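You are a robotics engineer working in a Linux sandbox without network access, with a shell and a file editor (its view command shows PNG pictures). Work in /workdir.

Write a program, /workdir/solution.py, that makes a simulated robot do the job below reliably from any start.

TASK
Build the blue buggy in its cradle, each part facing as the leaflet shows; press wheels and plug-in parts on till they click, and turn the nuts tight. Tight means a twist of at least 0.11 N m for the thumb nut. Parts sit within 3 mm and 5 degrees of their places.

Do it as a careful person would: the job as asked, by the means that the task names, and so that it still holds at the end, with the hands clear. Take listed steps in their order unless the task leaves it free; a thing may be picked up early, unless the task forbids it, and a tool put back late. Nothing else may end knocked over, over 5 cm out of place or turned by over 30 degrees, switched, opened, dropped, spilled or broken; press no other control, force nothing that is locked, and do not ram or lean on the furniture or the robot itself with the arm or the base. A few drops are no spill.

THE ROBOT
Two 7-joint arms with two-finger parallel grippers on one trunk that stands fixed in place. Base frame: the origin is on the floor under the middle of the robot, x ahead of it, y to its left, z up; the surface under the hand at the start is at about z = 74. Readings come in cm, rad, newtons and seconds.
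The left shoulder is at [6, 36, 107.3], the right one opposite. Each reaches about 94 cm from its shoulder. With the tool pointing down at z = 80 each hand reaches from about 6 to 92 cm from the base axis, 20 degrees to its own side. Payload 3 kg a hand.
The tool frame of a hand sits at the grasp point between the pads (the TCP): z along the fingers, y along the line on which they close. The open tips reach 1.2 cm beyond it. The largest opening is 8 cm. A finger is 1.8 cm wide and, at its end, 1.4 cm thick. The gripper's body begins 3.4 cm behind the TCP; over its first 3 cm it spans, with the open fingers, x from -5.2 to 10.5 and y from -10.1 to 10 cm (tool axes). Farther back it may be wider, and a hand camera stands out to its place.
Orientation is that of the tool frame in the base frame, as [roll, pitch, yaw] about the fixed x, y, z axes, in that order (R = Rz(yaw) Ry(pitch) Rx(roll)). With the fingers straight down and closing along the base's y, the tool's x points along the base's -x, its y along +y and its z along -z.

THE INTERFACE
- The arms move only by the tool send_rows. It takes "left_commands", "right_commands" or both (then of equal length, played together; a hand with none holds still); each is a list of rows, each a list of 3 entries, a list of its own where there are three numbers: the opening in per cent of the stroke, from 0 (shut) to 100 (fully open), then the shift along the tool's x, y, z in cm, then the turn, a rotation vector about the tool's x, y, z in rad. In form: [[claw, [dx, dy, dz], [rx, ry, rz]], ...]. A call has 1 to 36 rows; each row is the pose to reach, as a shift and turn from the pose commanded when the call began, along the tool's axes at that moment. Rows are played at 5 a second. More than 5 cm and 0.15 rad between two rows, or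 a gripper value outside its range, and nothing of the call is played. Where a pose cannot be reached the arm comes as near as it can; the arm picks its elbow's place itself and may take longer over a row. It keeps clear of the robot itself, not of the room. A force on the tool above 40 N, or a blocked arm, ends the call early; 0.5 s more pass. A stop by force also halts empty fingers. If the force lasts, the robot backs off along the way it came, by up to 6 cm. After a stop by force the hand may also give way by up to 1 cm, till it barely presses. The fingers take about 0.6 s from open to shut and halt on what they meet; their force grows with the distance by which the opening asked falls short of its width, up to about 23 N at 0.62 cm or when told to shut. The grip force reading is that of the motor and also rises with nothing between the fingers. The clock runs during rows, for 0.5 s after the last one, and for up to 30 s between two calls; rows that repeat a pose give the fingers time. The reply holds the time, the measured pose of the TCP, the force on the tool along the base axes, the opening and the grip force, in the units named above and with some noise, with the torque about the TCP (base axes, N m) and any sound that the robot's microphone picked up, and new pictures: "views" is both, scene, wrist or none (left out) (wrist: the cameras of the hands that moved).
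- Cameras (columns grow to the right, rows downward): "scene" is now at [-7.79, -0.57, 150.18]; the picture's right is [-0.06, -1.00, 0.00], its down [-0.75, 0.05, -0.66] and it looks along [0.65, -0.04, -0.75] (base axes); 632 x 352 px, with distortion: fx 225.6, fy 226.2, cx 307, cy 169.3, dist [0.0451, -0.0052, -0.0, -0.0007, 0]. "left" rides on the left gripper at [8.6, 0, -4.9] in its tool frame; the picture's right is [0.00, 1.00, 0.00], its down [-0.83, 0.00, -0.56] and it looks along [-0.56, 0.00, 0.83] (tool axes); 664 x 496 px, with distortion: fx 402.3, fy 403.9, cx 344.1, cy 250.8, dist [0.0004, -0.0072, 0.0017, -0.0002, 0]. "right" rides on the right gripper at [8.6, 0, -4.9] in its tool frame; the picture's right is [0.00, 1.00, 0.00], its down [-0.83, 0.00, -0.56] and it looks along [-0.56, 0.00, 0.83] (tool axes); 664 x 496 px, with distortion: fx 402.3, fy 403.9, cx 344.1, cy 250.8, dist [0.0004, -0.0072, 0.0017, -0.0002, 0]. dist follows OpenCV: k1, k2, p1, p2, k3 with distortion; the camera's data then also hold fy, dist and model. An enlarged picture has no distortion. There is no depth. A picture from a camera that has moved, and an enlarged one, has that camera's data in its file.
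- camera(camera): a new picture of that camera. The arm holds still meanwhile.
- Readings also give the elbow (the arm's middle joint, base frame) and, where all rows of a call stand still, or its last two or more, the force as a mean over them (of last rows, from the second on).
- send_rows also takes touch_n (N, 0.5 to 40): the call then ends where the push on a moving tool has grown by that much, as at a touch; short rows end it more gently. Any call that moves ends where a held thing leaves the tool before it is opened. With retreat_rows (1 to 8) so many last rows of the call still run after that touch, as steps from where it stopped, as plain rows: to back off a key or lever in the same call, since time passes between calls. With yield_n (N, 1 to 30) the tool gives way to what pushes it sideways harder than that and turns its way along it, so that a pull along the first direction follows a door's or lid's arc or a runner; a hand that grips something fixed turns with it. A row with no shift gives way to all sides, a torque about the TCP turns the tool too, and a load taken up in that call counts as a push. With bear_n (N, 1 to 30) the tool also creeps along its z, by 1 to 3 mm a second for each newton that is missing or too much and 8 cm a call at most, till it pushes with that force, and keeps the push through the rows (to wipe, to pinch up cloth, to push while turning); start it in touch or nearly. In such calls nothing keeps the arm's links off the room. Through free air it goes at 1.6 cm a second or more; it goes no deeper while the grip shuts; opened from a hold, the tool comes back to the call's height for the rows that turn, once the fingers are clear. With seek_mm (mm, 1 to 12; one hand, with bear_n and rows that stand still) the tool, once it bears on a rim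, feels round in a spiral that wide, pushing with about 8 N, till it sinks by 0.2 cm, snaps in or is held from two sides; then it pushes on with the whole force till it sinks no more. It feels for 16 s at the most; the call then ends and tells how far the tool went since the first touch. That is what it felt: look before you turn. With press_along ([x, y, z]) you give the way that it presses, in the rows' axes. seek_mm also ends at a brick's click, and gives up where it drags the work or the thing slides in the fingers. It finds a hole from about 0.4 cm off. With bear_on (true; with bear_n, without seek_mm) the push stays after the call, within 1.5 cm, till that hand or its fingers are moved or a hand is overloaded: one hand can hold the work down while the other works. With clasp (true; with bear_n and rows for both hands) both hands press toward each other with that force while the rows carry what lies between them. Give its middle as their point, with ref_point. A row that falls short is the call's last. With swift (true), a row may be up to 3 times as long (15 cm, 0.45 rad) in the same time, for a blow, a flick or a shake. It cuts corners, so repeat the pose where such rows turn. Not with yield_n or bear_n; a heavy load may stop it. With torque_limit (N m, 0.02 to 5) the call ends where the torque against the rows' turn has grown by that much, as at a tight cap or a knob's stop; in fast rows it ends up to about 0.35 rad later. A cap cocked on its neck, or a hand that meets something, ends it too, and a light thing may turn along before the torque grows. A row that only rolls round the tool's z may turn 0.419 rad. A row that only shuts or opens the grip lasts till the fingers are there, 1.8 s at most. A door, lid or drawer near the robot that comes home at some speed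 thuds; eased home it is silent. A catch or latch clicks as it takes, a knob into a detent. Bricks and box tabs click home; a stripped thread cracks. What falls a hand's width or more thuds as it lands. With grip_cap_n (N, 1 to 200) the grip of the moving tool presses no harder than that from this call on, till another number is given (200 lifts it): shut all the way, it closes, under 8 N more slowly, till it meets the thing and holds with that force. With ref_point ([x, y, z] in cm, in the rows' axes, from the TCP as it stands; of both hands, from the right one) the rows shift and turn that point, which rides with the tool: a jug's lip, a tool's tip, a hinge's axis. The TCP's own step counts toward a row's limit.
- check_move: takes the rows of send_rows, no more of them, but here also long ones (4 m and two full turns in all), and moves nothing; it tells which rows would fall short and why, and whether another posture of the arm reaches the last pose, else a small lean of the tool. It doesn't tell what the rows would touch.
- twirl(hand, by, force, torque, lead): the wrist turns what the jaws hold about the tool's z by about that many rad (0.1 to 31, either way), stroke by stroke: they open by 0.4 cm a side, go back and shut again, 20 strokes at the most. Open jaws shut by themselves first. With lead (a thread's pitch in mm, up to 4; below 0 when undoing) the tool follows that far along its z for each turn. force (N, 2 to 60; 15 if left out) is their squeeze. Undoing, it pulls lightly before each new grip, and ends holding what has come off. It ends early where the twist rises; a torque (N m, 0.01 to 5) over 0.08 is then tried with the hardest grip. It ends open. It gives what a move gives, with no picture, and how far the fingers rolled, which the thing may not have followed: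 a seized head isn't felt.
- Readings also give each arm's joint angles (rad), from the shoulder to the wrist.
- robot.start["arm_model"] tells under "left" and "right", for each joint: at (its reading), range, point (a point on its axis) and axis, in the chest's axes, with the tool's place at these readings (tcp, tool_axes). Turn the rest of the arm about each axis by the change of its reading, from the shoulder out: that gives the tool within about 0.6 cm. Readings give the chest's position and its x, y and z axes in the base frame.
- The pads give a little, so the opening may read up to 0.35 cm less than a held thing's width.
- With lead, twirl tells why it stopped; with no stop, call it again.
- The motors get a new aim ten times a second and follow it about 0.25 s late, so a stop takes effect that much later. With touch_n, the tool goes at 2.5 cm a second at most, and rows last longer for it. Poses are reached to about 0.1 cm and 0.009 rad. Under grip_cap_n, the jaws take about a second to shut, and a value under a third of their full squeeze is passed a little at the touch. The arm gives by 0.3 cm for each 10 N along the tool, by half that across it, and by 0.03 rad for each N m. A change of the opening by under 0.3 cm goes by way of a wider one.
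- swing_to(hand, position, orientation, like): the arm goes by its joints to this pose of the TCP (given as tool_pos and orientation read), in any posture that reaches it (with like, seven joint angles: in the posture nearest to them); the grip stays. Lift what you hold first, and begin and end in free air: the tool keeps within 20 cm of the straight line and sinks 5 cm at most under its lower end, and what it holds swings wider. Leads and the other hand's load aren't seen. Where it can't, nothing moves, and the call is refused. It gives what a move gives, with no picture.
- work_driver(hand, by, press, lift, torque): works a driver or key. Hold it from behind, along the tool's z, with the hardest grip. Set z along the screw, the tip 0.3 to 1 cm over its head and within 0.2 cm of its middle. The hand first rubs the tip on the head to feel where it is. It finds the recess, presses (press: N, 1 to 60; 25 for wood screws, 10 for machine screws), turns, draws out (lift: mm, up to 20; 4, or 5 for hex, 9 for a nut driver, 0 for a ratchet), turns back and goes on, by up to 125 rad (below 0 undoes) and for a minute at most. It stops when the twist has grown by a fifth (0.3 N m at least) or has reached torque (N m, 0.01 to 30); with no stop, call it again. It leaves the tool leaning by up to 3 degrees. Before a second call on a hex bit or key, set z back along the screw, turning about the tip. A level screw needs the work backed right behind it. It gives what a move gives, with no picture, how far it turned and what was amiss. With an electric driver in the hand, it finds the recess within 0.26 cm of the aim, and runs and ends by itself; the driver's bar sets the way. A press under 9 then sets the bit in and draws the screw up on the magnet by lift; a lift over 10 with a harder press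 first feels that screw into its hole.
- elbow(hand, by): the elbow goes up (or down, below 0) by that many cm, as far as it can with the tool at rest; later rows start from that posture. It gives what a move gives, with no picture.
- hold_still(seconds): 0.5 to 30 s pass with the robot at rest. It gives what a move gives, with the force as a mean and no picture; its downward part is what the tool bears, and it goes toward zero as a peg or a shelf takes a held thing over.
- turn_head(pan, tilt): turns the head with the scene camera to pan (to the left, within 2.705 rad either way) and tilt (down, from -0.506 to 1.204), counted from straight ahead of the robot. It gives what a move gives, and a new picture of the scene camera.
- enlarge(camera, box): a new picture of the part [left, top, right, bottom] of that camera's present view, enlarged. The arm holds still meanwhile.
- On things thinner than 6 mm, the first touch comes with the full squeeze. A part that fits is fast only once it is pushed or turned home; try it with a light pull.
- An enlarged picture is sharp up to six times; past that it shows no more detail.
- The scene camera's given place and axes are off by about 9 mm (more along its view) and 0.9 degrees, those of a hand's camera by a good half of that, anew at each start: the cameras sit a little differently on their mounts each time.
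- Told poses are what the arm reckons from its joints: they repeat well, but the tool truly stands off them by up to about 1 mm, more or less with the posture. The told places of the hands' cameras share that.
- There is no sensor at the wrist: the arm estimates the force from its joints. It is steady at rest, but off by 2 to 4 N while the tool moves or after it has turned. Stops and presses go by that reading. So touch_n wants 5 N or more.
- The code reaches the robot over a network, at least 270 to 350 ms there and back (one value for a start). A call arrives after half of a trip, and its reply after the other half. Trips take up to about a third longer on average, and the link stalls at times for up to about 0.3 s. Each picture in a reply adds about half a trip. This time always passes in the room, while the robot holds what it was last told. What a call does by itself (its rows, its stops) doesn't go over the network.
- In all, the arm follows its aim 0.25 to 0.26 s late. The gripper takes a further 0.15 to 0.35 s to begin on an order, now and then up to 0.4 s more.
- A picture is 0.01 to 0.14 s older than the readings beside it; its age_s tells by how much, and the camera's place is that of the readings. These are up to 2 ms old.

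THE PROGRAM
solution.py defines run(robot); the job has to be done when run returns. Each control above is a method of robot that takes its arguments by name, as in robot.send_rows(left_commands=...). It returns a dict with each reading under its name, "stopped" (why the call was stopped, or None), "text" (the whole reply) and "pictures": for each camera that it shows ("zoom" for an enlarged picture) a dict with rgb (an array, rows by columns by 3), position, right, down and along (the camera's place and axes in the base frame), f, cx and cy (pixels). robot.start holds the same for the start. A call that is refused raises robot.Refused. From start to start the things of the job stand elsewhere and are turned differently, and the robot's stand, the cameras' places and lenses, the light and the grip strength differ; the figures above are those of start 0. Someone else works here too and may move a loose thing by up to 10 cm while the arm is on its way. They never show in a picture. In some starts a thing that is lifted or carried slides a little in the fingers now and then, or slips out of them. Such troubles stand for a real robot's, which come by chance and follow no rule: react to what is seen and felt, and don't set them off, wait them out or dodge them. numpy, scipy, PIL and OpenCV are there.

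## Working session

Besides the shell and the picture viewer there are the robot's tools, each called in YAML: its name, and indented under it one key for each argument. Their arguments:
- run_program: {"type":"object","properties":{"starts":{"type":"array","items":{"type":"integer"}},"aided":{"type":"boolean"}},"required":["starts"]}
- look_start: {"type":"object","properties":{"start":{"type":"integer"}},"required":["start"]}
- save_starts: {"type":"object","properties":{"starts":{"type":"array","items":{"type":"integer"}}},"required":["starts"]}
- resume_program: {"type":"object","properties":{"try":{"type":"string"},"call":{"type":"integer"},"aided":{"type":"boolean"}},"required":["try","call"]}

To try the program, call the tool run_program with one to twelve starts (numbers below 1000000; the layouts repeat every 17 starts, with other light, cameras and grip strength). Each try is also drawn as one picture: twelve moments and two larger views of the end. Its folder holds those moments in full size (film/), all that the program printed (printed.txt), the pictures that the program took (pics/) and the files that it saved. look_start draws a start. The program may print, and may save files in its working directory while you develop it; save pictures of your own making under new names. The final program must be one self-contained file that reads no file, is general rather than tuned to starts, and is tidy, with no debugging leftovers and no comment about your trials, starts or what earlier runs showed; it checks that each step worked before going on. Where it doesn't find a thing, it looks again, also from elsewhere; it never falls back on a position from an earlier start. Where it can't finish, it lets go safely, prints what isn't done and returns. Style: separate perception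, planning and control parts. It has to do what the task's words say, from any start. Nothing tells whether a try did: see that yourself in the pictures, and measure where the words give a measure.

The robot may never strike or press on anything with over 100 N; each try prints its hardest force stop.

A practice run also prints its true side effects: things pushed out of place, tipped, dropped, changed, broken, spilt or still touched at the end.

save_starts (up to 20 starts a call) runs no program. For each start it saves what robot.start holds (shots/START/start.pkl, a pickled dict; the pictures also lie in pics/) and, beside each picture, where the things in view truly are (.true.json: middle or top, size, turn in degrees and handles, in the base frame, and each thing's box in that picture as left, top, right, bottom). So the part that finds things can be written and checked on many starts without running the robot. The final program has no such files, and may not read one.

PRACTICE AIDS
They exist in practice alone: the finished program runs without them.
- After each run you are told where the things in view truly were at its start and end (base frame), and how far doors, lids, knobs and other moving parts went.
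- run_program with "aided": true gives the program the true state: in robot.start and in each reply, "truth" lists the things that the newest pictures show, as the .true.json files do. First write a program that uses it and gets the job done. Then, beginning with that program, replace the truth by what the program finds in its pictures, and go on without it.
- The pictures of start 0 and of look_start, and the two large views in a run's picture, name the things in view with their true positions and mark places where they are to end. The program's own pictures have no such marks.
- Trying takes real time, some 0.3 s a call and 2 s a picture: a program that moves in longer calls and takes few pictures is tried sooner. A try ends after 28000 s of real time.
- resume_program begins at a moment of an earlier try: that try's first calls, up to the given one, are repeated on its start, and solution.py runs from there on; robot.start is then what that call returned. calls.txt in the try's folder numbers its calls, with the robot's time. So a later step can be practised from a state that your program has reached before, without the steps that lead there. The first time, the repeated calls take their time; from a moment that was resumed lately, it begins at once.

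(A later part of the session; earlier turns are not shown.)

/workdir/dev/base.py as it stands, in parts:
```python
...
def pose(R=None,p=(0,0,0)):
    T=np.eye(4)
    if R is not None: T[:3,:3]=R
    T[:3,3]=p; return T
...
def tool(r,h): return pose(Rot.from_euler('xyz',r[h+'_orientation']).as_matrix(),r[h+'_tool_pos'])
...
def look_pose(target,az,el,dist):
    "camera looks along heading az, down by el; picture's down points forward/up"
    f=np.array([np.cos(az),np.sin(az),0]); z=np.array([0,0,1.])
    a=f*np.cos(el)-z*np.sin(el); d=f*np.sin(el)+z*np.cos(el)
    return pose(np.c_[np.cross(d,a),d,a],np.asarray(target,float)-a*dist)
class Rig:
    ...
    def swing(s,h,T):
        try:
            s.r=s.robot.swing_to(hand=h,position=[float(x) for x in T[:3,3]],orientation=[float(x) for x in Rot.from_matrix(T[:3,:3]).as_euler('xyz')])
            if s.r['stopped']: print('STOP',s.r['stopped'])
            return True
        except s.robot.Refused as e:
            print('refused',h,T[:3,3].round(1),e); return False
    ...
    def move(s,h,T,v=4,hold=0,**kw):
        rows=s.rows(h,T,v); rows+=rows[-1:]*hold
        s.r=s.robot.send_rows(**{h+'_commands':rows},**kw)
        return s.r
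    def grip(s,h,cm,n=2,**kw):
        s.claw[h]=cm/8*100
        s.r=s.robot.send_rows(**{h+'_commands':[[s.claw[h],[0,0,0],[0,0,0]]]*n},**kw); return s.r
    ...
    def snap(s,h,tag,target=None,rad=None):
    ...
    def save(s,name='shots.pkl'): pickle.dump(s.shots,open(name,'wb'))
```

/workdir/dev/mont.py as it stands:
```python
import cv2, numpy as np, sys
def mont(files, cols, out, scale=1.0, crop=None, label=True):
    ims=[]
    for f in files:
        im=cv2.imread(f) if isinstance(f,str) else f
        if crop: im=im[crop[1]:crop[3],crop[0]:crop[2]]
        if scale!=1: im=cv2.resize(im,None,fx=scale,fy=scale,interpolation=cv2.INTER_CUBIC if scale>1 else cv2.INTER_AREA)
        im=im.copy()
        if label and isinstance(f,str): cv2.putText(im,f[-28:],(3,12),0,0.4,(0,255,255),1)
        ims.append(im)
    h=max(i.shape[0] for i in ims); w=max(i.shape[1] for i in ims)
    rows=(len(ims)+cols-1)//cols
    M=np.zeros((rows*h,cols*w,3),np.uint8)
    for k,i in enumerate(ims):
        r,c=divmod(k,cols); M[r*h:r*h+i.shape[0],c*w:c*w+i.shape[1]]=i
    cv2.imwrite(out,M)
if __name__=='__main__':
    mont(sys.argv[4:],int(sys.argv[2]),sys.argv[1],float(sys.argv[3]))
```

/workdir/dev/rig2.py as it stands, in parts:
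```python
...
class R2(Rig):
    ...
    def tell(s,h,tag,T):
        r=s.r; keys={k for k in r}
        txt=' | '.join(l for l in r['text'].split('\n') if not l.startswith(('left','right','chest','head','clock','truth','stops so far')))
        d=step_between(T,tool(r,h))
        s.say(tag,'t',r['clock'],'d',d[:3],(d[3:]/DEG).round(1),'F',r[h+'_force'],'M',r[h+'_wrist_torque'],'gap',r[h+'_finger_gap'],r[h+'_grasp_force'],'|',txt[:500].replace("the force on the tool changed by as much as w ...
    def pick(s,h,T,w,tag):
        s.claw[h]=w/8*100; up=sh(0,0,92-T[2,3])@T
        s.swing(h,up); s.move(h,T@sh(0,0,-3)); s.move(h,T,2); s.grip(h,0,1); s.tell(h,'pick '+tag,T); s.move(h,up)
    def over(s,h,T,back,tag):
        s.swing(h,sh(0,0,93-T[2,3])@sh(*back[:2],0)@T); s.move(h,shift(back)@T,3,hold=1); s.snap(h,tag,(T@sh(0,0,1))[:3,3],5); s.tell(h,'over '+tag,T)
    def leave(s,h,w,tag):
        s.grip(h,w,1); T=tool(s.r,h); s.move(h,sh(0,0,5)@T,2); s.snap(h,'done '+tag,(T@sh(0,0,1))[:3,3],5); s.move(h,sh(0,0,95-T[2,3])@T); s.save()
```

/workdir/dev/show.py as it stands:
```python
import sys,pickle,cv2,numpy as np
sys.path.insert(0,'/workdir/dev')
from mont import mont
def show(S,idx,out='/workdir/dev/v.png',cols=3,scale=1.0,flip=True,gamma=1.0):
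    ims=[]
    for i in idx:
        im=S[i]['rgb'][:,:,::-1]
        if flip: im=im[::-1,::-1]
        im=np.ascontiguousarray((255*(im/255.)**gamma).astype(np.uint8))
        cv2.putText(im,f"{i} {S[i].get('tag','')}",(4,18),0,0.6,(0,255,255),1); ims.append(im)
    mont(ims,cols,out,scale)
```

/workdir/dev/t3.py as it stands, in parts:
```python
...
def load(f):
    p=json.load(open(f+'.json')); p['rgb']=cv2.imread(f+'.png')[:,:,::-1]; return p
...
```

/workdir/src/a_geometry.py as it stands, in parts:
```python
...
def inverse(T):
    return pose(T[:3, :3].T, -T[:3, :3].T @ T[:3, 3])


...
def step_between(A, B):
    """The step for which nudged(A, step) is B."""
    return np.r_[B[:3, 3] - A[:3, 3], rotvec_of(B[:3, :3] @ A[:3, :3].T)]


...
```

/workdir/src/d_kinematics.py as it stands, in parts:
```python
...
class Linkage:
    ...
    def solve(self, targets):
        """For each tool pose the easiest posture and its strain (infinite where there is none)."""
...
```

```bash
cd /workdir && tail -22 runs/009_start17/log.txt | tr -s ' ' | cut -c1-200; echo == 34;  grep -v '^over' runs/009_start34/log.txt | tr -s ' ' | sed 's/ M \[[^]]*\]//' | cut -c1-200 
```

```text
stroke t 277.0 d [ 0. -0.01 0.06] [ 0.1 -0.3 165. ] F [-6.2, 3.2, -3.3] M [-0.15, -0.96, 0.24] gap 1.89 6.5 | 
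 truth [([63.8, 4.7, 83.2], 47.0)]
open t 279.3 d [-0.01 -0.01 0.06] [ 0.1 -0.3 165.1] F [-6.5, 3.3, -3.9] M [-0.1, -0.99, 0.26] gap 2.89 0.0 | 
back t 282.8 d [-0.02 0.04 0.05] [-0.4 -0.1 91.7] F [2.6, -2.4, 4.2] M [-0.11, 0.44, 0.07] gap 2.89 0.1 | 
grip t 284.6 d [-0.05 0.02 0.05] [-0.4 -0.2 91.3] F [1.4, -2.0, 4.5] M [-0.03, 0.34, 0.0] gap 1.9 39.9 | 
step t 286.3 d [-0.02 -0.02 0.07] [-0.1 -0.1 88.1] F [4.2, -6.6, 4.6] M [0.06, 0.55, 0.24] gap 1.9 39.9 | 
 truth [([63.9, 4.6, 83.2], 44.0)]
step t 288.5 d [-0.01 -0.04 0.06] [ 0.1 -0.1 84.8] F [4.2, -3.0, 3.3] M [0.0, 0.4, 0.12] gap 1.9 39.6 | 
 truth [([63.9, 4.6, 83.2], 43.0)]
step t 290.7 d [0.01 0.01 0.06] [ 0. 0. 81.3] F [3.8, -2.7, 3.0] M [0.12, 0.51, 0.15] gap 1.89 40.3 | 
 truth [([63.9, 4.6, 83.2], 43.0)]
step t 292.9 d [0.05 0.02 0.06] [ 0.1 0.1 77.9] F [3.7, -1.3, 3.3] M [-0.03, 0.32, 0.07] gap 1.87 40.1 | 
 truth [([63.9, 4.5, 83.2], 43.0)]
step t 295.0 d [ 0.04 -0.02 0.07] [ 0.2 0.1 74.5] F [1.6, -1.7, 3.1] M [-0.08, 0.32, 0.11] gap 1.85 40.2 | 
 truth [([63.9, 4.6, 83.2], 43.0)]
step t 297.1 d [0.06 0.04 0.1 ] [-0.2 -0.3 62.8] F [3.7, -0.3, 3.3] M [-0.24, 0.19, 0.13] gap 1.78 40.3 | 
 truth [([63.9, 4.6, 83.2], 40.0)]
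step t 299.2 d [0.11 0.03 0.08] [-0.1 0.1 51.6] F [3.0, -1.9, 3.3] M [-0.16, 0.02, 0.21] gap 1.78 39.6 | 
 truth [([63.9, 4.6, 83.2], 31.0)]
step t 301.4 d [ 0.17 -0.01 0.08] [-0.3 -0.1 40.3] F [3.5, -2.4, 3.7] M [-0.11, 0.26, 0.33] gap 1.79 39.5 | 
 truth [([63.9, 4.6, 83.2], 20.0)]
open t 303.9 d [0.02 0.01 0.06] [ 0.2 -0.2 39.7] F [0.7, -0.6, 2.0] M [0.03, 0.05, 0.22] gap 2.89 0.0 | 
== 34
pick motorR t 7.6 d [-0.03 -0.05 0.02] [ 0.1 -0. -0.3] F [1.0, 0.8, -0.8] gap 1.8 40.4 | 
placed motorR t 15.2 d [0.02 0.04 0.02] [-0.1 0.1 -0. ] F [-1.5, -1.5, 7.9] gap 1.8 40.4 | 
pick spacer t 26.9 d [-0.03 0.04 -0.06] [ 0.1 -0.2 0.1] F [-1.4, 1.1, -0.1] gap 1.08 40.0 | 
placed spacer t 35.4 d [ 0.05 0.03 -0.03] [-0.2 -0.2 -0.1] F [-3.9, -3.8, 8.0] gap 1.08 40.0 | 
pick motorL t 50.0 d [ 0.07 -0.05 0.01] [ 0.1 -0. -0. ] F [-0.5, -1.3, 1.5] gap 1.8 40.0 | 
placed motorL t 57.3 d [ 0.04 -0.08 0.01] [ 0. -0.1 0. ] F [-1.9, 2.3, 6.7] gap 1.76 40.0 | 
pick spacer t 70.2 d [ 0.04 0.01 -0.01] [-0. 0.2 -0.2] F [0.9, 2.7, -1.4] gap 1.12 39.4 | 
placed spacer t 81.0 d [ 0.08 -0.06 0.01] [ 0.1 -0.2 0. ] F [-2.7, 1.9, 8.5] gap 1.12 40.4 | 
pick spacer t 92.7 d [0.07 0.04 0.04] [0.2 0.1 0. ] F [1.4, 0.9, -0.4] gap 1.12 40.1 | 
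placed spacer t 102.2 d [0.07 0.02 0.03] [-0.1 -0.2 -0. ] F [1.8, 4.5, 8.2] gap 1.12 39.5 | 
pick spacer t 114.1 d [ 0.07 -0.04 -0.09] [ 0. -0.1 0. ] F [3.2, 2.3, -0.9] gap 1.12 39.8 | 
placed spacer t 123.8 d [-0. -0.02 -0.11] [ 0. -0.1 0. ] F [0.1, -0.2, 3.3] gap 1.12 40.1 | 
pick deck t 138.3 d [-0.03 -0.02 -0.11] [-0.2 -0.2 -0. ] F [0.7, -1.8, 3.0] gap 1.28 40.1 | 
placed deck t 146.6 d [0.02 0.09 1.18] [-0. 0. -0.1] F [-0.2, 0.2, -0.4] gap 1.28 39.9 | stopped in row 5 (right hand): TOUCH
pick wheel t 162.6 d [0.15 0.73 1.53] [0.3 0.7 0.3] F [-4.0, 1.0, 1.7] gap 0.0 31.0 | 
push t 172.6 d [0.04 0.82 0.05] [ 0.1 0.3 -0.3] F [1.3, 1.4, -1.3] gap 0.0 30.9 | 
push t 174.0 d [-0.06 0.7 0.05] [ 0.1 0.3 -0.3] F [1.8, 1.4, -2.4] gap 0.0 31.3 | 
push t 175.4 d [-0.03 0.62 0.02] [ 0.1 0.3 -0.3] F [2.2, 2.7, -2.0] gap 0.0 30.4 | 
push t 176.8 d [ 0.02 0.51 -0.04] [-0. 0.3 -0.3] F [2.3, 1.9, 0.5] gap 0.0 30.9 | 
push t 178.2 d [-0.01 0.44 -0.02] [ 0.1 0.3 -0.3] F [1.2, 4.7, -1.4] gap 0.0 30.9 | 
push t 179.6 d [-0.01 0.41 -0.01] [ 0.1 0.3 -0.2] F [-0.1, 6.4, -1.3] gap 0.0 31.3 | 
push t 181.0 d [-0.03 0.38 0.01] [ 0.1 0.3 -0.3] F [-1.2, 8.0, -0.6] gap 0.0 30.6 | 
push t 182.4 d [-0.05 0.36 0.01] [ 0.1 0.3 -0.3] F [-2.6, 8.9, 0.3] gap 0.0 30.9 | 
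push t 183.8 d [-0.06 0.31 -0.01] [ 0.1 0.3 -0.3] F [-2.2, 10.4, -0.4] gap 0.0 31.0 | 
push t 185.2 d [-0.08 0.29 0. ] [ 0.1 0.3 -0.3] F [-1.8, 11.1, -0.6] gap 0.0 31.3 | 
push t 186.6 d [-0.08 0.28 0. ] [ 0.2 0.3 -0.1] F [-2.3, 12.9, 0.4] gap 0.0 30.8 | 
push t 188.0 d [-0.06 0.16 0. ] [ 0.2 0.3 -0.1] F [-4.5, 14.4, 1.8] gap 0.0 31.5 | 
push t 189.4 d [-0.01 0.08 0.04] [ 0.2 0.3 -0.1] F [-2.8, 16.2, 1.0] gap 0.0 31.1 | 
push t 190.8 d [-0.02 0.06 0.03] [-0.2 0.3 0. ] F [-3.3, 17.1, 0.8] gap 0.0 31.0 | 
pick wheel t 209.4 d [ 0.17 -0.76 0.71] [-3.9 -0.2 -1. ] F [-3.4, -7.8, 14.1] gap 5.52 39.8 | 
```

```bash
cd /workdir && grep -A100 'placed deck' runs/009_start51/log.txt | tr -s ' ' | sed 's/ M \[[^]]*\]//; s/\] \[[^]]*\] F/] F/' | cut -c1-160 | awk 'NR<14 || NR>48'; python3 -c "
import sys,pickle; sys.path.insert(0,'dev')
from show import show
S=pickle.load(open('runs/009_start51/shots.pkl','rb'))
show(S,range(10,len(S)),cols=4,scale=0.6)"; grep -n 'send_rows\|twirl' runs/009_start17/calls.txt | sed -n '50,56p' | cut -c1-200; grep -n ' 24[0-9]\.' runs/009_start17/calls.txt | cut -c1-150
```

```text
placed deck t 108.4 d [ 0.02 0.05 -0.03] F [-4.0, -2.2, 6.7] gap 1.33 30.2 | 
pick computer t 126.5 d [-0.06 -0.03 -0.04] F [-3.2, -3.5, 2.7] gap 4.19 29.9 | 
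over computer t 136.0 d [-0.01 -0.01 1.09] F [-1.2, -1.5, -0.4] gap 4.16 29.9 | 
push t 137.9 d [0.04 0. 0.83] F [1.7, -1.5, 0.4] gap 4.16 29.7 | 
push t 139.3 d [0.06 0.01 0.82] F [0.2, -1.7, 3.1] gap 4.16 29.7 | 
push t 140.8 d [0.09 0.02 0.78] F [1.2, -2.2, 5.8] gap 4.16 29.3 | 
push t 142.2 d [0.12 0.03 0.74] F [0.8, -2.6, 6.6] gap 4.13 29.4 | 
push t 143.6 d [0.13 0.06 0.66] F [-0.3, -3.0, 6.2] gap 4.13 28.2 | 
push t 145.1 d [0.01 0.02 0.12] F [-0.1, -1.9, 1.4] gap 4.11 28.5 | 
push t 146.5 d [0.02 0.03 0.1 ] F [-0.8, -1.6, 4.8] gap 4.11 28.2 | 
push t 147.9 d [0.03 0.04 0.09] F [-1.5, -2.2, 7.3] gap 4.11 28.1 | 
push t 149.3 d [0.03 0.02 0.07] F [-2.0, -1.2, 9.1] gap 4.11 27.8 | 
push t 150.8 d [0.01 0.06 0.04] F [-0.7, -2.0, 10.0] gap 4.11 27.8 | 
push t 244.4 d [0.13 0.19 0.87] F [-2.9, -1.5, 24.0] gap 4.34 29.9 | 
push t 245.9 d [0.16 0.2 0.82] F [-6.2, -0.8, 28.0] gap 4.34 29.7 | 
pick strip t 261.4 d [-0.02 -0.06 0.02] F [-2.0, 0.6, -0.6] gap 1.04 30.1 | 
over strip t 268.7 d [-0.02 0.01 1.22] F [0.6, -0.4, -2.1] gap 1.04 29.7 | 
push t 270.5 d [0. 0. 0.84] F [0.7, 0.1, 0.2] gap 1.04 30.0 | 
push t 271.9 d [0.02 0. 0.76] F [1.7, -0.2, -0.9] gap 1.04 29.8 | 
push t 273.4 d [0.01 0.03 0.55] F [0.9, -0.5, -0.4] gap 1.04 30.5 | 
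push t 274.8 d [0. 0.02 0.45] F [0.6, -0.1, 1.5] gap 1.04 30.2 | 
push t 276.3 d [0.02 0.03 0.34] F [1.5, -0.2, 0.7] gap 1.04 30.2 | 
push t 277.7 d [0. 0.03 0.29] F [2.9, -0.4, 2.7] gap 1.04 30.1 | 
push t 279.1 d [0.02 0.02 0.2 ] F [0.5, -1.5, 4.2] gap 1.04 30.0 | heard: snap
push t 280.5 d [0.03 0.02 0.2 ] F [-0.9, -0.4, 7.7] gap 1.04 29.4 | 
push t 281.9 d [0.05 0.01 0.2 ] F [-1.5, 0.2, 10.3] gap 1.04 29.8 | 
push t 283.4 d [0.04 0.01 0.19] F [0.5, 0.9, 11.0] gap 1.04 30.6 | 
push t 284.8 d [ 0.06 -0.01 0.19] F [0.1, 1.5, 14.6] gap 1.04 30.3 | 
push t 286.2 d [ 0.06 -0.01 0.18] F [-0.9, 1.9, 16.9] gap 1.04 29.5 | 
push t 287.6 d [ 0.09 -0.02 0.17] F [-1.8, 1.7, 19.0] gap 1.04 29.8 | 
push t 289.1 d [ 0.11 -0.03 0.17] F [-2.9, 1.8, 20.6] gap 1.04 30.0 | 
push t 290.5 d [ 0.12 -0.03 0.16] F [-3.7, 1.9, 24.0] gap 1.04 29.7 | 
push t 292.0 d [ 0.13 -0.04 0.16] F [-4.7, 2.6, 26.3] gap 1.04 29.7 | 
76:76 128.4 s send_rows
78:78 131.4 s send_rows
80:80 133.3 s send_rows
81:81 134.9 s send_rows
82:82 137.0 s send_rows
83:83 145.0 s send_rows
85:85 147.8 s send_rows
113:113 240.1 s send_rows
114:114 240.4 s camera
115:115 242.8 s send_rows
116:116 246.2 s send_rows
117:117 248.3 s send_rows
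```

View /workdir/dev/v.png

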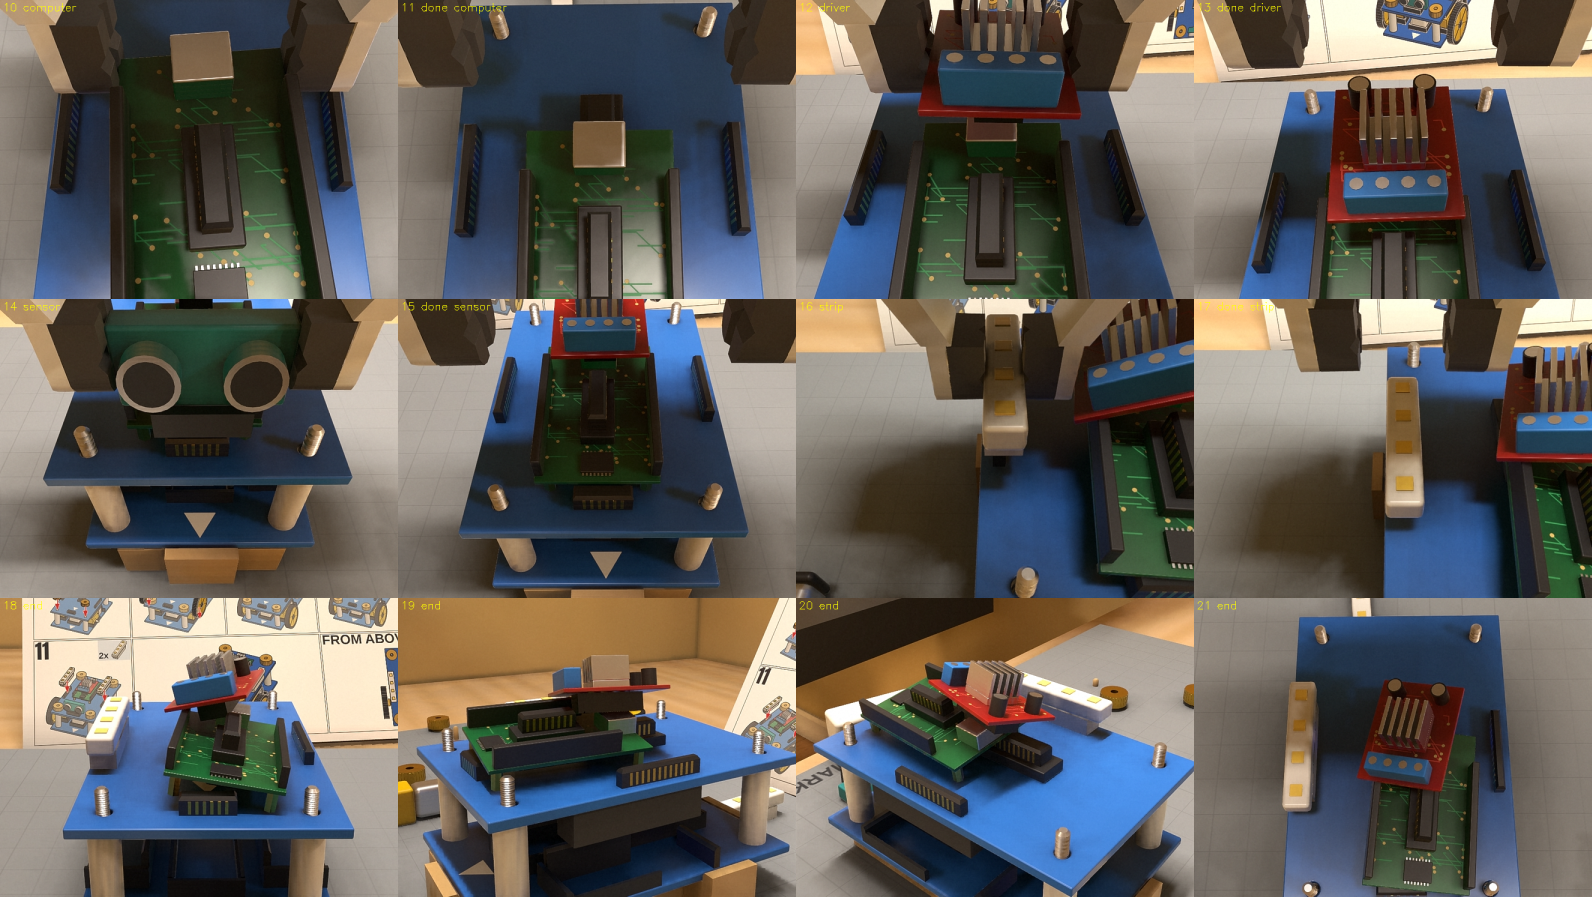

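```bash
cd /workdir && cp solution.py dev/exp9.py && cat > solution.py <<'EOF'
exec(open('/workdir/dev/exp9.py').read())
def run(robot):
    g=R2(robot); h='left'; G=sh(0,0,1.55); T=C@sh(5.8,3.6,4.2)@G@down
    for tq in (0.15,0.15,0.25,0.5,1.0):
        g.r=robot.twirl(hand=h,by=7,lead=0.8,torque=tq); g.tell(h,'twirl %g'%tq,T); nutz(g,h)
        g.say('      ',[l for l in g.r['text'].split('\n') if not l.startswith(('left_','right_','chest','head'))],g.r['stopped'])
EOF
```

```text
(no output)
```

resume_program:
  try: "009_start17"
  call: 116
  aided: true

```text
start 17: the program ran to its end; ended at 390 s after 10 calls; force stops 0; side effects: none; picture: runs/010_start17/film.png
truly, at the start (base frame, cm): drive motor middle [51.6, 14.4, 76.9], turned 5.0 degrees; drive motor middle [51.6, -12.3, 76.9], turned 175.0 degrees; buggy battery middle [45.0, 6.1, 77.4], turned 163.0 degrees; deck spacer middle [62.5, 34.9, 77.7], turned 143.0 degrees; deck spacer middle [68.9, -6.2, 77.7], turned 107.0 degrees; deck spacer middle [41.5, 28.0, 75.9], turned 170.0 degrees; deck spacer middle [44.4, 25.8, 77.7], turned -173.0 degrees; upper deck middle [65.0, -14.0, 77.4], turned -90.0 degrees; drive wheel middle [78.9, 33.1, 74.7], turned 90.0 degrees; drive wheel middle [60.5, -35.0, 75.3], turned -146.0 degrees; thumb nut middle [53.4, 19.8, 76.4], turned 65.0 degrees; thumb nut middle [59.0, 33.5, 76.4], turned 174.0 degrees; thumb nut middle [58.1, 24.1, 76.4], turned -110.0 degrees; thumb nut middle [45.7, 17.4, 76.4], turned -11.0 degrees; computer board middle [46.3, -4.5, 76.8], turned 160.0 degrees; driver board middle [45.8, -22.9, 76.9], turned 83.0 degrees
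truly, at the end (base frame, cm): drive motor middle [51.6, 14.4, 76.9], turned 5.0 degrees; drive motor middle [51.6, -12.3, 76.9], turned 175.0 degrees; buggy battery middle [45.0, 6.1, 77.4], turned 163.0 degrees; deck spacer middle [63.8, 4.6, 80.3], turned 145.0 degrees; deck spacer middle [63.9, -2.5, 80.3], turned 110.0 degrees; deck spacer middle [52.2, 4.5, 80.3], turned 166.0 degrees; deck spacer middle [52.3, -2.7, 80.3], turned -171.0 degrees; upper deck middle [58.1, 1.0, 82.2], turned -89.0 degrees; drive wheel middle [78.9, 33.1, 74.7], turned 90.0 degrees; drive wheel middle [60.5, -35.0, 75.3], turned -146.0 degrees; thumb nut middle [63.8, 4.6, 83.2], turned 42.0 degrees; thumb nut middle [59.0, 33.5, 76.4], turned 174.0 degrees; thumb nut middle [58.1, 24.1, 76.4], turned -110.0 degrees; thumb nut middle [45.7, 17.4, 76.4], turned -11.0 degrees; computer board middle [46.3, -4.5, 76.8], turned 160.0 degrees; driver board middle [45.8, -22.9, 76.9], turned 83.0 degrees
```

```bash
cd /workdir; cat $(ls -td runs/*/ | head -1)log.txt | tr -s ' ' | cut -c1-500
```

```text
twirl 0.15 t 265.7 d [-0.07 -0.11 0.14] [ -0. 0. -161.9] F [-8.0, 3.0, -4.2] M [-0.17, -1.14, 0.14] gap 3.15 0.1 | fingers rolled: 4.835 | strokes: 3 | stopped: the twist at the wrist rose to the torque asked for
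 truth [([63.8, 4.6, 83.2], 45.0)]
 ['clock: 265.7', 'fingers rolled: 4.835', 'strokes: 3', 'stopped: the twist at the wrist rose to the torque asked for'] the twist at the wrist rose to the torque asked for
twirl 0.15 t 293.0 d [ 0.07 -0.14 0.3 ] [ -0.1 -0.2 -76.7] F [-4.1, 1.1, -1.4] M [0.15, -0.58, 0.05] gap 3.03 0.0 | fingers rolled: 1.641 | strokes: 4 | stopped: the twist at the wrist rose to the torque asked for
 truth [([63.9, 4.6, 83.2], 41.0)]
 ['clock: 293.0', 'fingers rolled: 1.641', 'strokes: 4', 'stopped: the twist at the wrist rose to the torque asked for'] the twist at the wrist rose to the torque asked for
twirl 0.25 t 326.8 d [ 0.06 -0.21 0.52] [ -0.1 0.2 -117.8] F [-5.0, 2.6, -2.5] M [0.09, -0.84, 0.12] gap 2.91 0.0 | fingers rolled: 6.999 | strokes: 4
 truth [([63.9, 4.6, 83.2], 40.0)]
 ['clock: 326.8', 'fingers rolled: 6.999', 'strokes: 4'] None
twirl 0.5 t 358.1 d [ 0.06 -0.18 0.67] [ -0.5 0.4 -159.6] F [-5.2, 3.4, -2.3] M [-0.12, -0.74, 0.14] gap 2.91 0.0 | fingers rolled: 6.999 | strokes: 4
 truth [([63.9, 4.6, 83.2], 40.0)]
 ['clock: 358.1', 'fingers rolled: 6.999', 'strokes: 4'] None
twirl 1 t 389.3 d [ 0.01 -0.1 0.77] [ -0.3 -0.5 158.7] F [-7.6, 4.2, -3.3] M [-0.1, -1.02, 0.12] gap 2.92 0.0 | fingers rolled: 6.999 | strokes: 4
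 truth [([63.8, 4.6, 83.2], 42.0)]
 ['clock: 389.3', 'fingers rolled: 6.999', 'strokes: 4'] None
```

```bash
cd /workdir && cat > solution.py <<'EOF'
exec(open('/workdir/dev/exp9.py').read())
def run(robot):
    g=R2(robot); h='left'; G=sh(0,0,1.4); T=C@sh(5.8,3.6,4.2)@G@down
    g.r=robot.twirl(hand=h,by=7,lead=0.8,torque=0.05); g.tell(h,'twirl',T); nutz(g,h)
    g.claw[h]=2.9/8*100; U=tool(g.r,h); U[:3,3]=T[:3,3]; g.move(h,U); roll(g,h,-2.5); roll(g,h,0.3)
    def meas(tag):
        M=[]
        for i in range(2): g.r=robot.hold_still(seconds=1); M.append(g.r[h+'_wrist_torque'][2])
        r=robot.camera(camera=h); y=[t['yaw'] for t in r['truth'] if t['name'] in('thumb nut','upper deck') and t['centre'][2]>80]
        g.say(tag,round(step_between(T,tool(g.r,h))[5]/DEG,1),M,g.r[h+'_finger_gap'],y,heard)
    heard=''
    for i in range(5): meas('free'); roll(g,h,0.1,rate=0.05)
    g.grip(h,0,3); meas('grip')
    for i in range(22):
        roll(g,h,0.1,rate=0.05); heard=(g.r[h+'_wrist_torque'][2],'heard' in g.r['text']); meas('turn')
    g.grip(h,2.9,3); meas('open')
EOF
```

```text
(no output)
```

resume_program:
  try: "009_start17"
  call: 116
  aided: true

```text
start 17: the program ran to its end; ended at 436 s after 121 calls; force stops 0; side effects: none; picture: runs/011_start17/film.png
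truly, at the start (base frame, cm): drive motor middle [51.6, 14.4, 76.9], turned 5.0 degrees; drive motor middle [51.6, -12.3, 76.9], turned 175.0 degrees; buggy battery middle [45.0, 6.1, 77.4], turned 163.0 degrees; deck spacer middle [62.5, 34.9, 77.7], turned 143.0 degrees; deck spacer middle [68.9, -6.2, 77.7], turned 107.0 degrees; deck spacer middle [41.5, 28.0, 75.9], turned 170.0 degrees; deck spacer middle [44.4, 25.8, 77.7], turned -173.0 degrees; upper deck middle [65.0, -14.0, 77.4], turned -90.0 degrees; drive wheel middle [78.9, 33.1, 74.7], turned 90.0 degrees; drive wheel middle [60.5, -35.0, 75.3], turned -146.0 degrees; thumb nut middle [53.4, 19.8, 76.4], turned 65.0 degrees; thumb nut middle [59.0, 33.5, 76.4], turned 174.0 degrees; thumb nut middle [58.1, 24.1, 76.4], turned -110.0 degrees; thumb nut middle [45.7, 17.4, 76.4], turned -11.0 degrees; computer board middle [46.3, -4.5, 76.8], turned 160.0 degrees; driver board middle [45.8, -22.9, 76.9], turned 83.0 degrees
truly, at the end (base frame, cm): drive motor middle [51.6, 14.4, 76.9], turned 5.0 degrees; drive motor middle [51.6, -12.3, 76.9], turned 175.0 degrees; buggy battery middle [45.0, 6.1, 77.4], turned 163.0 degrees; deck spacer middle [63.8, 4.6, 80.3], turned 144.0 degrees; deck spacer middle [63.7, -2.5, 80.3], turned 109.0 degrees; deck spacer middle [52.2, 4.8, 80.3], turned 165.0 degrees; deck spacer middle [52.1, -2.4, 80.3], turned -172.0 degrees; upper deck middle [58.0, 1.2, 82.2], turned -91.0 degrees; drive wheel middle [78.9, 33.1, 74.7], turned 90.0 degrees; drive wheel middle [60.5, -35.0, 75.3], turned -146.0 degrees; thumb nut middle [63.8, 4.7, 83.2], turned 53.0 degrees; thumb nut middle [59.0, 33.5, 76.4], turned 174.0 degrees; thumb nut middle [58.1, 24.1,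 76.4], turned -110.0 degrees; thumb nut middle [45.7, 17.4, 76.4], turned -11.0 degrees; computer board middle [46.3, -4.5, 76.8], turned 160.0 degrees; driver board middle [45.8, -22.9, 76.9], turned 83.0 degrees
```

```bash
cd /workdir; cat $(ls -td runs/*/ | head -1)log.txt | tr -s ' ' | cut -c1-300
```

```text
twirl t 266.1 d [-0.02 -0.09 0.29] [ 0.2 0.2 -141.7] F [-7.1, 1.9, -4.2] M [-0.01, -0.94, 0.19] gap 3.12 0.1 | fingers rolled: 4.852 | strokes: 3 | stopped: the twist at the wrist rose to the torque asked for
 truth [([63.8, 4.6, 83.2], 61.0)]
free -15.4 [0.04, -0.02] 2.92 [-90.0, 61.0] 
free -21.3 [0.1, 0.13] 2.92 [-90.0, 61.0] 
free -26.9 [0.08, 0.16] 2.92 [-90.0, 61.0] 
free -32.8 [0.03, 0.03] 2.92 [-90.0, 61.0] 
free -38.3 [0.15, 0.15] 2.92 [-90.0, 61.0] 
grip -44.3 [0.22, 0.22] 1.91 [-90.0, 60.0] 
turn -49.9 [0.0, 0.03] 1.85 [-90.0, 61.0] (0.03, False)
turn -55.4 [0.13, 0.13] 1.83 [-91.0, 58.0] (0.15, False)
turn -61.2 [0.18, 0.19] 1.86 [-91.0, 55.0] (0.19, False)
turn -66.9 [0.11, 0.17] 1.9 [-92.0, 54.0] (0.14, False)
turn -72.7 [0.22, 0.2] 1.94 [-92.0, 54.0] (0.16, False)
turn -78.5 [0.11, 0.1] 1.96 [-92.0, 54.0] (0.12, False)
turn -84.4 [0.16, 0.16] 1.96 [-92.0, 54.0] (0.2, False)
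turn -90.1 [0.17, 0.18] 1.95 [-92.0, 54.0] (0.14, False)
turn -95.6 [0.22, 0.18] 1.91 [-92.0, 54.0] (0.18, False)
turn -101.5 [0.28, 0.23] 1.85 [-91.0, 54.0] (0.16, False)
turn -106.9 [0.23, 0.24] 1.85 [-91.0, 54.0] (0.32, False)
turn -112.7 [0.24, 0.24] 1.9 [-91.0, 53.0] (0.21, False)
turn -118.4 [0.31, 0.29] 1.95 [-91.0, 53.0] (0.33, False)
turn -124.3 [0.16, 0.13] 1.98 [-91.0, 53.0] (0.17, False)
turn -129.9 [0.17, 0.15] 1.98 [-91.0, 53.0] (0.15, False)
turn -135.9 [0.28, 0.25] 1.94 [-90.0, 54.0] (0.32, False)
turn -141.6 [0.21, 0.23] 1.91 [-90.0, 54.0] (0.25, False)
turn -147.4 [0.18, 0.15] 1.85 [-90.0, 54.0] (0.19, False)
turn -153.1 [0.16, 0.18] 1.86 [-91.0, 53.0] (0.22, False)
turn -158.6 [0.18, 0.19] 1.91 [-91.0, 53.0] (0.2, False)
turn -164.6 [0.16, 0.18] 1.95 [-91.0, 53.0] (0.17, False)
turn -170.2 [0.16, 0.19] 1.98 [-91.0, 53.0] (0.16, False)
open -170.2 [0.14, 0.15] 2.87 [-91.0, 53.0] (0.16, False)
```

```bash
cd /workdir && cat > solution.py <<'EOF'
exec(open('/workdir/dev/exp9.py').read())
def run(robot):
    g=R2(robot); h='left'; G=sh(0,0,1.4); T=C@sh(5.8,3.6,4.2)@G@down
    def meas(tag):
        g.tell(h,tag,T); r=robot.camera(camera=h); g.say('    ',[t['yaw'] for t in r['truth'] if t['name'] in('thumb nut','upper deck') and t['centre'][2]>80])
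    g.grip(h,2.9,1,grip_cap_n=200)
    for tq in (0.16,0.22,0.3):
        g.r=robot.twirl(hand=h,by=7,lead=0.8,torque=tq); meas('twirl %g'%tq)
        U=tool(g.r,h); U[:3,3]=T[:3,3]; g.move(h,U)
    roll(g,h,-2.5); g.grip(h,0,3)
    for i in range(6): roll(g,h,0.4,rate=0.1); meas('turn')
    g.grip(h,2.9,3); meas('open')
EOF
```

```text
(no output)
```

resume_program:
  try: "009_start17"
  call: 116
  aided: true

```text
start 17: the program ran to its end; ended at 357 s after 26 calls; force stops 0; side effects: none; picture: runs/012_start17/film.png
truly, at the start (base frame, cm): drive motor middle [51.6, 14.4, 76.9], turned 5.0 degrees; drive motor middle [51.6, -12.3, 76.9], turned 175.0 degrees; buggy battery middle [45.0, 6.1, 77.4], turned 163.0 degrees; deck spacer middle [62.5, 34.9, 77.7], turned 143.0 degrees; deck spacer middle [68.9, -6.2, 77.7], turned 107.0 degrees; deck spacer middle [41.5, 28.0, 75.9], turned 170.0 degrees; deck spacer middle [44.4, 25.8, 77.7], turned -173.0 degrees; upper deck middle [65.0, -14.0, 77.4], turned -90.0 degrees; drive wheel middle [78.9, 33.1, 74.7], turned 90.0 degrees; drive wheel middle [60.5, -35.0, 75.3], turned -146.0 degrees; thumb nut middle [53.4, 19.8, 76.4], turned 65.0 degrees; thumb nut middle [59.0, 33.5, 76.4], turned 174.0 degrees; thumb nut middle [58.1, 24.1, 76.4], turned -110.0 degrees; thumb nut middle [45.7, 17.4, 76.4], turned -11.0 degrees; computer board middle [46.3, -4.5, 76.8], turned 160.0 degrees; driver board middle [45.8, -22.9, 76.9], turned 83.0 degrees
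truly, at the end (base frame, cm): drive motor middle [51.6, 14.4, 76.9], turned 5.0 degrees; drive motor middle [51.6, -12.3, 76.9], turned 175.0 degrees; buggy battery middle [45.0, 6.1, 77.4], turned 163.0 degrees; deck spacer middle [63.8, 4.7, 80.3], turned 144.0 degrees; deck spacer middle [63.8, -2.5, 80.3], turned 109.0 degrees; deck spacer middle [52.2, 4.8, 80.3], turned 165.0 degrees; deck spacer middle [52.1, -2.4, 80.3], turned -172.0 degrees; upper deck middle [58.0, 1.2, 82.2], turned -90.0 degrees; drive wheel middle [78.9, 33.1, 74.7], turned 90.0 degrees; drive wheel middle [60.5, -35.0, 75.3], turned -146.0 degrees; thumb nut middle [63.8, 4.7, 83.2], turned 8.0 degrees; thumb nut middle [59.0, 33.5, 76.4], turned 174.0 degrees; thumb nut middle [58.1, 24.1, 76.4], turned -110.0 degrees; thumb nut middle [45.7, 17.4, 76.4], turned -11.0 degrees; computer board middle [46.3, -4.5, 76.8], turned 160.0 degrees; driver board middle [45.8, -22.9, 76.9], turned 83.0 degrees
```

```bash
cd /workdir; cat $(ls -td runs/*/ | head -1)log.txt | tr -s ' ' | cut -c1-300
```

```text
twirl 0.16 t 269.9 d [0.28 0.07 0.41] [ -0. 0.4 -129.7] F [-6.2, 3.8, -3.2] M [-0.1, -0.74, 0.11] gap 3.12 0.1 | fingers rolled: 6.999 | strokes: 3
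 [-92.0, 41.0]
twirl 0.22 t 300.4 d [ 0.05 -0.15 0.03] [ 0.1 0.4 -120.8] F [-6.0, 3.6, -3.9] M [-0.2, -0.75, -0.02] gap 3.09 0.0 | fingers rolled: 2.985 | strokes: 4 | stopped: the twist at the wrist rose to the torque asked for
 [-90.0, 37.0]
twirl 0.3 t 336.1 d [ 0.15 -0.18 0.28] [ -0.5 0.5 -162.2] F [-5.9, 2.7, -3.1] M [-0.01, -0.8, 0.22] gap 2.96 0.0 | fingers rolled: 6.999 | strokes: 4
 [-92.0, 34.0]
turn t 343.3 d [-0.04 -0.05 0. ] [ -0. 0.2 -41.4] F [-4.9, -1.6, 0.3] M [-0.22, -0.52, 0.35] gap 1.79 40.3 | 
 [-92.0, 28.0]
turn t 345.4 d [ 0. -0.01 0.02] [ 0.2 0.5 -64. ] F [-1.7, 0.2, 0.2] M [-0.05, -0.49, 0.56] gap 1.81 39.8 | 
 [-92.0, 9.0]
turn t 347.6 d [ 0.08 0.06 -0.01] [ 0.3 0.6 -87.8] F [-1.1, 4.0, 1.7] M [-0.11, -0.72, 0.2] gap 1.9 39.4 | 
 [-92.0, 8.0]
turn t 349.7 d [0.15 0.09 0.03] [ 0.4 0.5 -109.9] F [0.2, 1.6, -0.3] M [-0.01, -0.78, 0.57] gap 1.81 39.5 | 
 [-92.0, 8.0]
turn t 351.8 d [ 0.09 -0.08 0.03] [ 0.1 0.5 -133.7] F [0.1, -0.5, -1.1] M [-0.03, -0.79, 0.29] gap 1.89 39.9 | 
 [-91.0, 8.0]
turn t 353.9 d [-0.01 -0.05 -0.01] [ 0.1 0.2 -156. ] F [-3.4, 1.0, -3.7] M [-0.01, -0.95, 0.48] gap 1.82 39.9 | 
 [-91.0, 8.0]
open t 356.1 d [-0.07 0.03 -0.02] [ -0.6 0.3 -156.8] F [-5.6, 3.2, -4.3] M [-0.05, -0.92, 0.11] gap 2.92 0.1 | 
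 [-90.0, 8.0]
```

```bash
cd /workdir
grep -n ' 1[45][0-9]\.' runs/009_start34/calls.txt | cut -c1-50 | tr '\n' ';'; cat > solution.py <<'EOF'
exec(open('/workdir/dev/exp9.py').read())
def push(g,h,T,d,first,n,lim):
    cmd=tool(g.r,h)
    for i in range(n):
        v=cmd[:3,:3].T@(np.array(d)*(first if i==0 else 0.15))
        g.r=g.robot.send_rows(**{h+'_commands':[[0,list(v),[0,0,0]]]*3}); g.tell(h,'push',T)
        if abs(np.dot(g.r[h+'_force'],d))>lim: break
def run(robot):
    g=R2(robot); h,s='right',-1
    g.swing(h,look_pose(C[:3,3]+[-5,-10,0],0,65*DEG,38)@inverse(g.mount)); tr=robot.camera(camera=h)['truth']; g.say([(t['name'],t['centre'],t['yaw']) for t in tr])
    d=[t for t in tr if t['name']=='upper deck'][0]; C2=sh(*d['centre'][:2],78.38)@rz(d['yaw']+90)
    P=sh(60.5,-34.74,74.72)@rz(-13.62)@ry(5.29)@rx(20.87)@rz(-90+14)
    G=sh(-0.1,0,1.58)@ry(-25)@down
    g.pick(h,P@G,7.4,'wheel'); W=C2@pose(np.c_[-Z,np.cross(s*Y,-Z),s*Y],[-2.805,4.95*s,1.1]); T=W@G
    g.say(g.L[h].solve(T),g.r[h+'_joint angles'])
    g.over(h,T,[0,1.3*s,0],'wheel'); push(g,h,T,[0,-s,0],0.4,12,20)
    g.snap(h,'wheel',T[:3,3],5); g.grip(h,7,1); g.move(h,T@sh(0,0,-5)); g.snap(h,'wheel',T[:3,3],5); g.move(h,sh(0,0,15)@T@sh(0,0,-5)); g.save()
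    for h,n,P,G,Q,w in (('right','computer',sh(46.32,-4.47,75.8)@rz(-110.47),sh(0,0,1.9)@ry(20),sh(1,0,4.6),5.4),('right','driver',sh(45.85,-22.89,75.8)@rz(173.13),sh(0,0,1.6),sh(0.6,0,6.0),4.4),
                        ('right','sensor',sh(71.76,-36.01,74.1)@rz(108.61),sh(0,0,2.6),sh(-5.8,0,4.3),5.4)):
        g.pick(h,P@G@down,w,n); g.swing(h,sh(0,0,8)@C@Q@G@down)
        d=[t for t in robot.camera(camera=h)['truth'] if t['name']=='upper deck'][0]; C2=sh(*d['centre'][:2],78.38)@rz(d['yaw']+90); g.say(d)
        T=C2@Q@G@down; g.over(h,T,[0,0,1.2],n); push(g,h,T,[0,0,-1],0.4,12,16); g.leave(h,w-0.3,n)
    for az,el in((0,20),(60,15),(130,30),(0,70),(-40,40)):
        g.swing('right',look_pose(C[:3,3]+[0,0,5],az*DEG,el*DEG,27)@inverse(g.mount)); g.snap('right','end',C[:3,3]+[0,0,4],7); g.save()
EOF
```

```text
87:87 142.1 s swing_to;88:88 144.4 s send_rows;89:89 144.7 s enlarge;90:90 146.6 s send_rows;91:91 148.0 s send_rows;92:92 149.4 s send_rows;93:93 149.7 s enlarge;94:94 151.0 s send_rows;95:95 153.7 s swing_to;96:96 157.3 s swing_to;97:97 159.4 s send_rows;
```

resume_program:
  try: "009_start34"
  call: 95
  aided: true

```text
start 34: the program ran to its end; ended at 341 s after 113 calls; force stops 0; side effects: none; picture: runs/013_start34/film.png
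truly, at the start (base frame, cm): drive motor middle [51.6, 14.4, 76.9], turned 5.0 degrees; drive motor middle [51.6, -12.3, 76.9], turned 175.0 degrees; buggy battery middle [45.0, 6.1, 77.4], turned 163.0 degrees; deck spacer middle [62.5, 34.9, 77.7], turned 143.0 degrees; deck spacer middle [68.9, -6.2, 77.7], turned 107.0 degrees; deck spacer middle [41.5, 28.0, 75.9], turned 170.0 degrees; deck spacer middle [44.4, 25.8, 77.7], turned -173.0 degrees; upper deck middle [65.0, -14.0, 77.4], turned -90.0 degrees; drive wheel middle [78.9, 33.1, 74.7], turned 90.0 degrees; drive wheel middle [60.5, -35.0, 75.3], turned -146.0 degrees; thumb nut middle [53.4, 19.8, 76.4], turned 65.0 degrees; thumb nut middle [59.0, 33.5, 76.4], turned 174.0 degrees; thumb nut middle [58.1, 24.1, 76.4], turned -110.0 degrees; thumb nut middle [45.7, 17.4, 76.4], turned -11.0 degrees; computer board middle [46.3, -4.5, 76.8], turned 160.0 degrees; driver board middle [45.8, -22.9, 76.9], turned 83.0 degrees
truly, at the end (base frame, cm): drive motor middle [57.3, 5.2, 79.5], turned 7.0 degrees; buggy battery middle [45.0, 6.1, 77.4], turned 163.0 degrees; deck spacer middle [63.9, 4.7, 80.3], turned 144.0 degrees; deck spacer middle [52.2, 4.7, 80.3], turned 167.0 degrees; deck spacer middle [52.2, -2.5, 80.3], turned -173.0 degrees; upper deck middle [58.0, 1.1, 82.2], turned -90.0 degrees; drive wheel middle [78.9, 33.1, 74.7], turned 90.0 degrees; drive wheel middle [55.2, -4.5, 79.5], turned 180.0 degrees; thumb nut middle [53.4, 19.8, 76.4], turned 65.0 degrees; thumb nut middle [59.0, 33.5, 76.4], turned 174.0 degrees; thumb nut middle [58.1, 24.1, 76.4], turned -110.0 degrees; thumb nut middle [45.7, 17.4, 76.4], turned -11.0 degrees; computer board middle [59.0, 1.1, 84.2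], turned -91.0 degrees; driver board middle [58.6, 1.1, 85.7], turned -90.0 degrees; range finder middle [52.0, 1.2, 84.1], turned -90.0 degrees; light bar middle [69.1, 3.1, 76.6], turned 94.0 degrees
```

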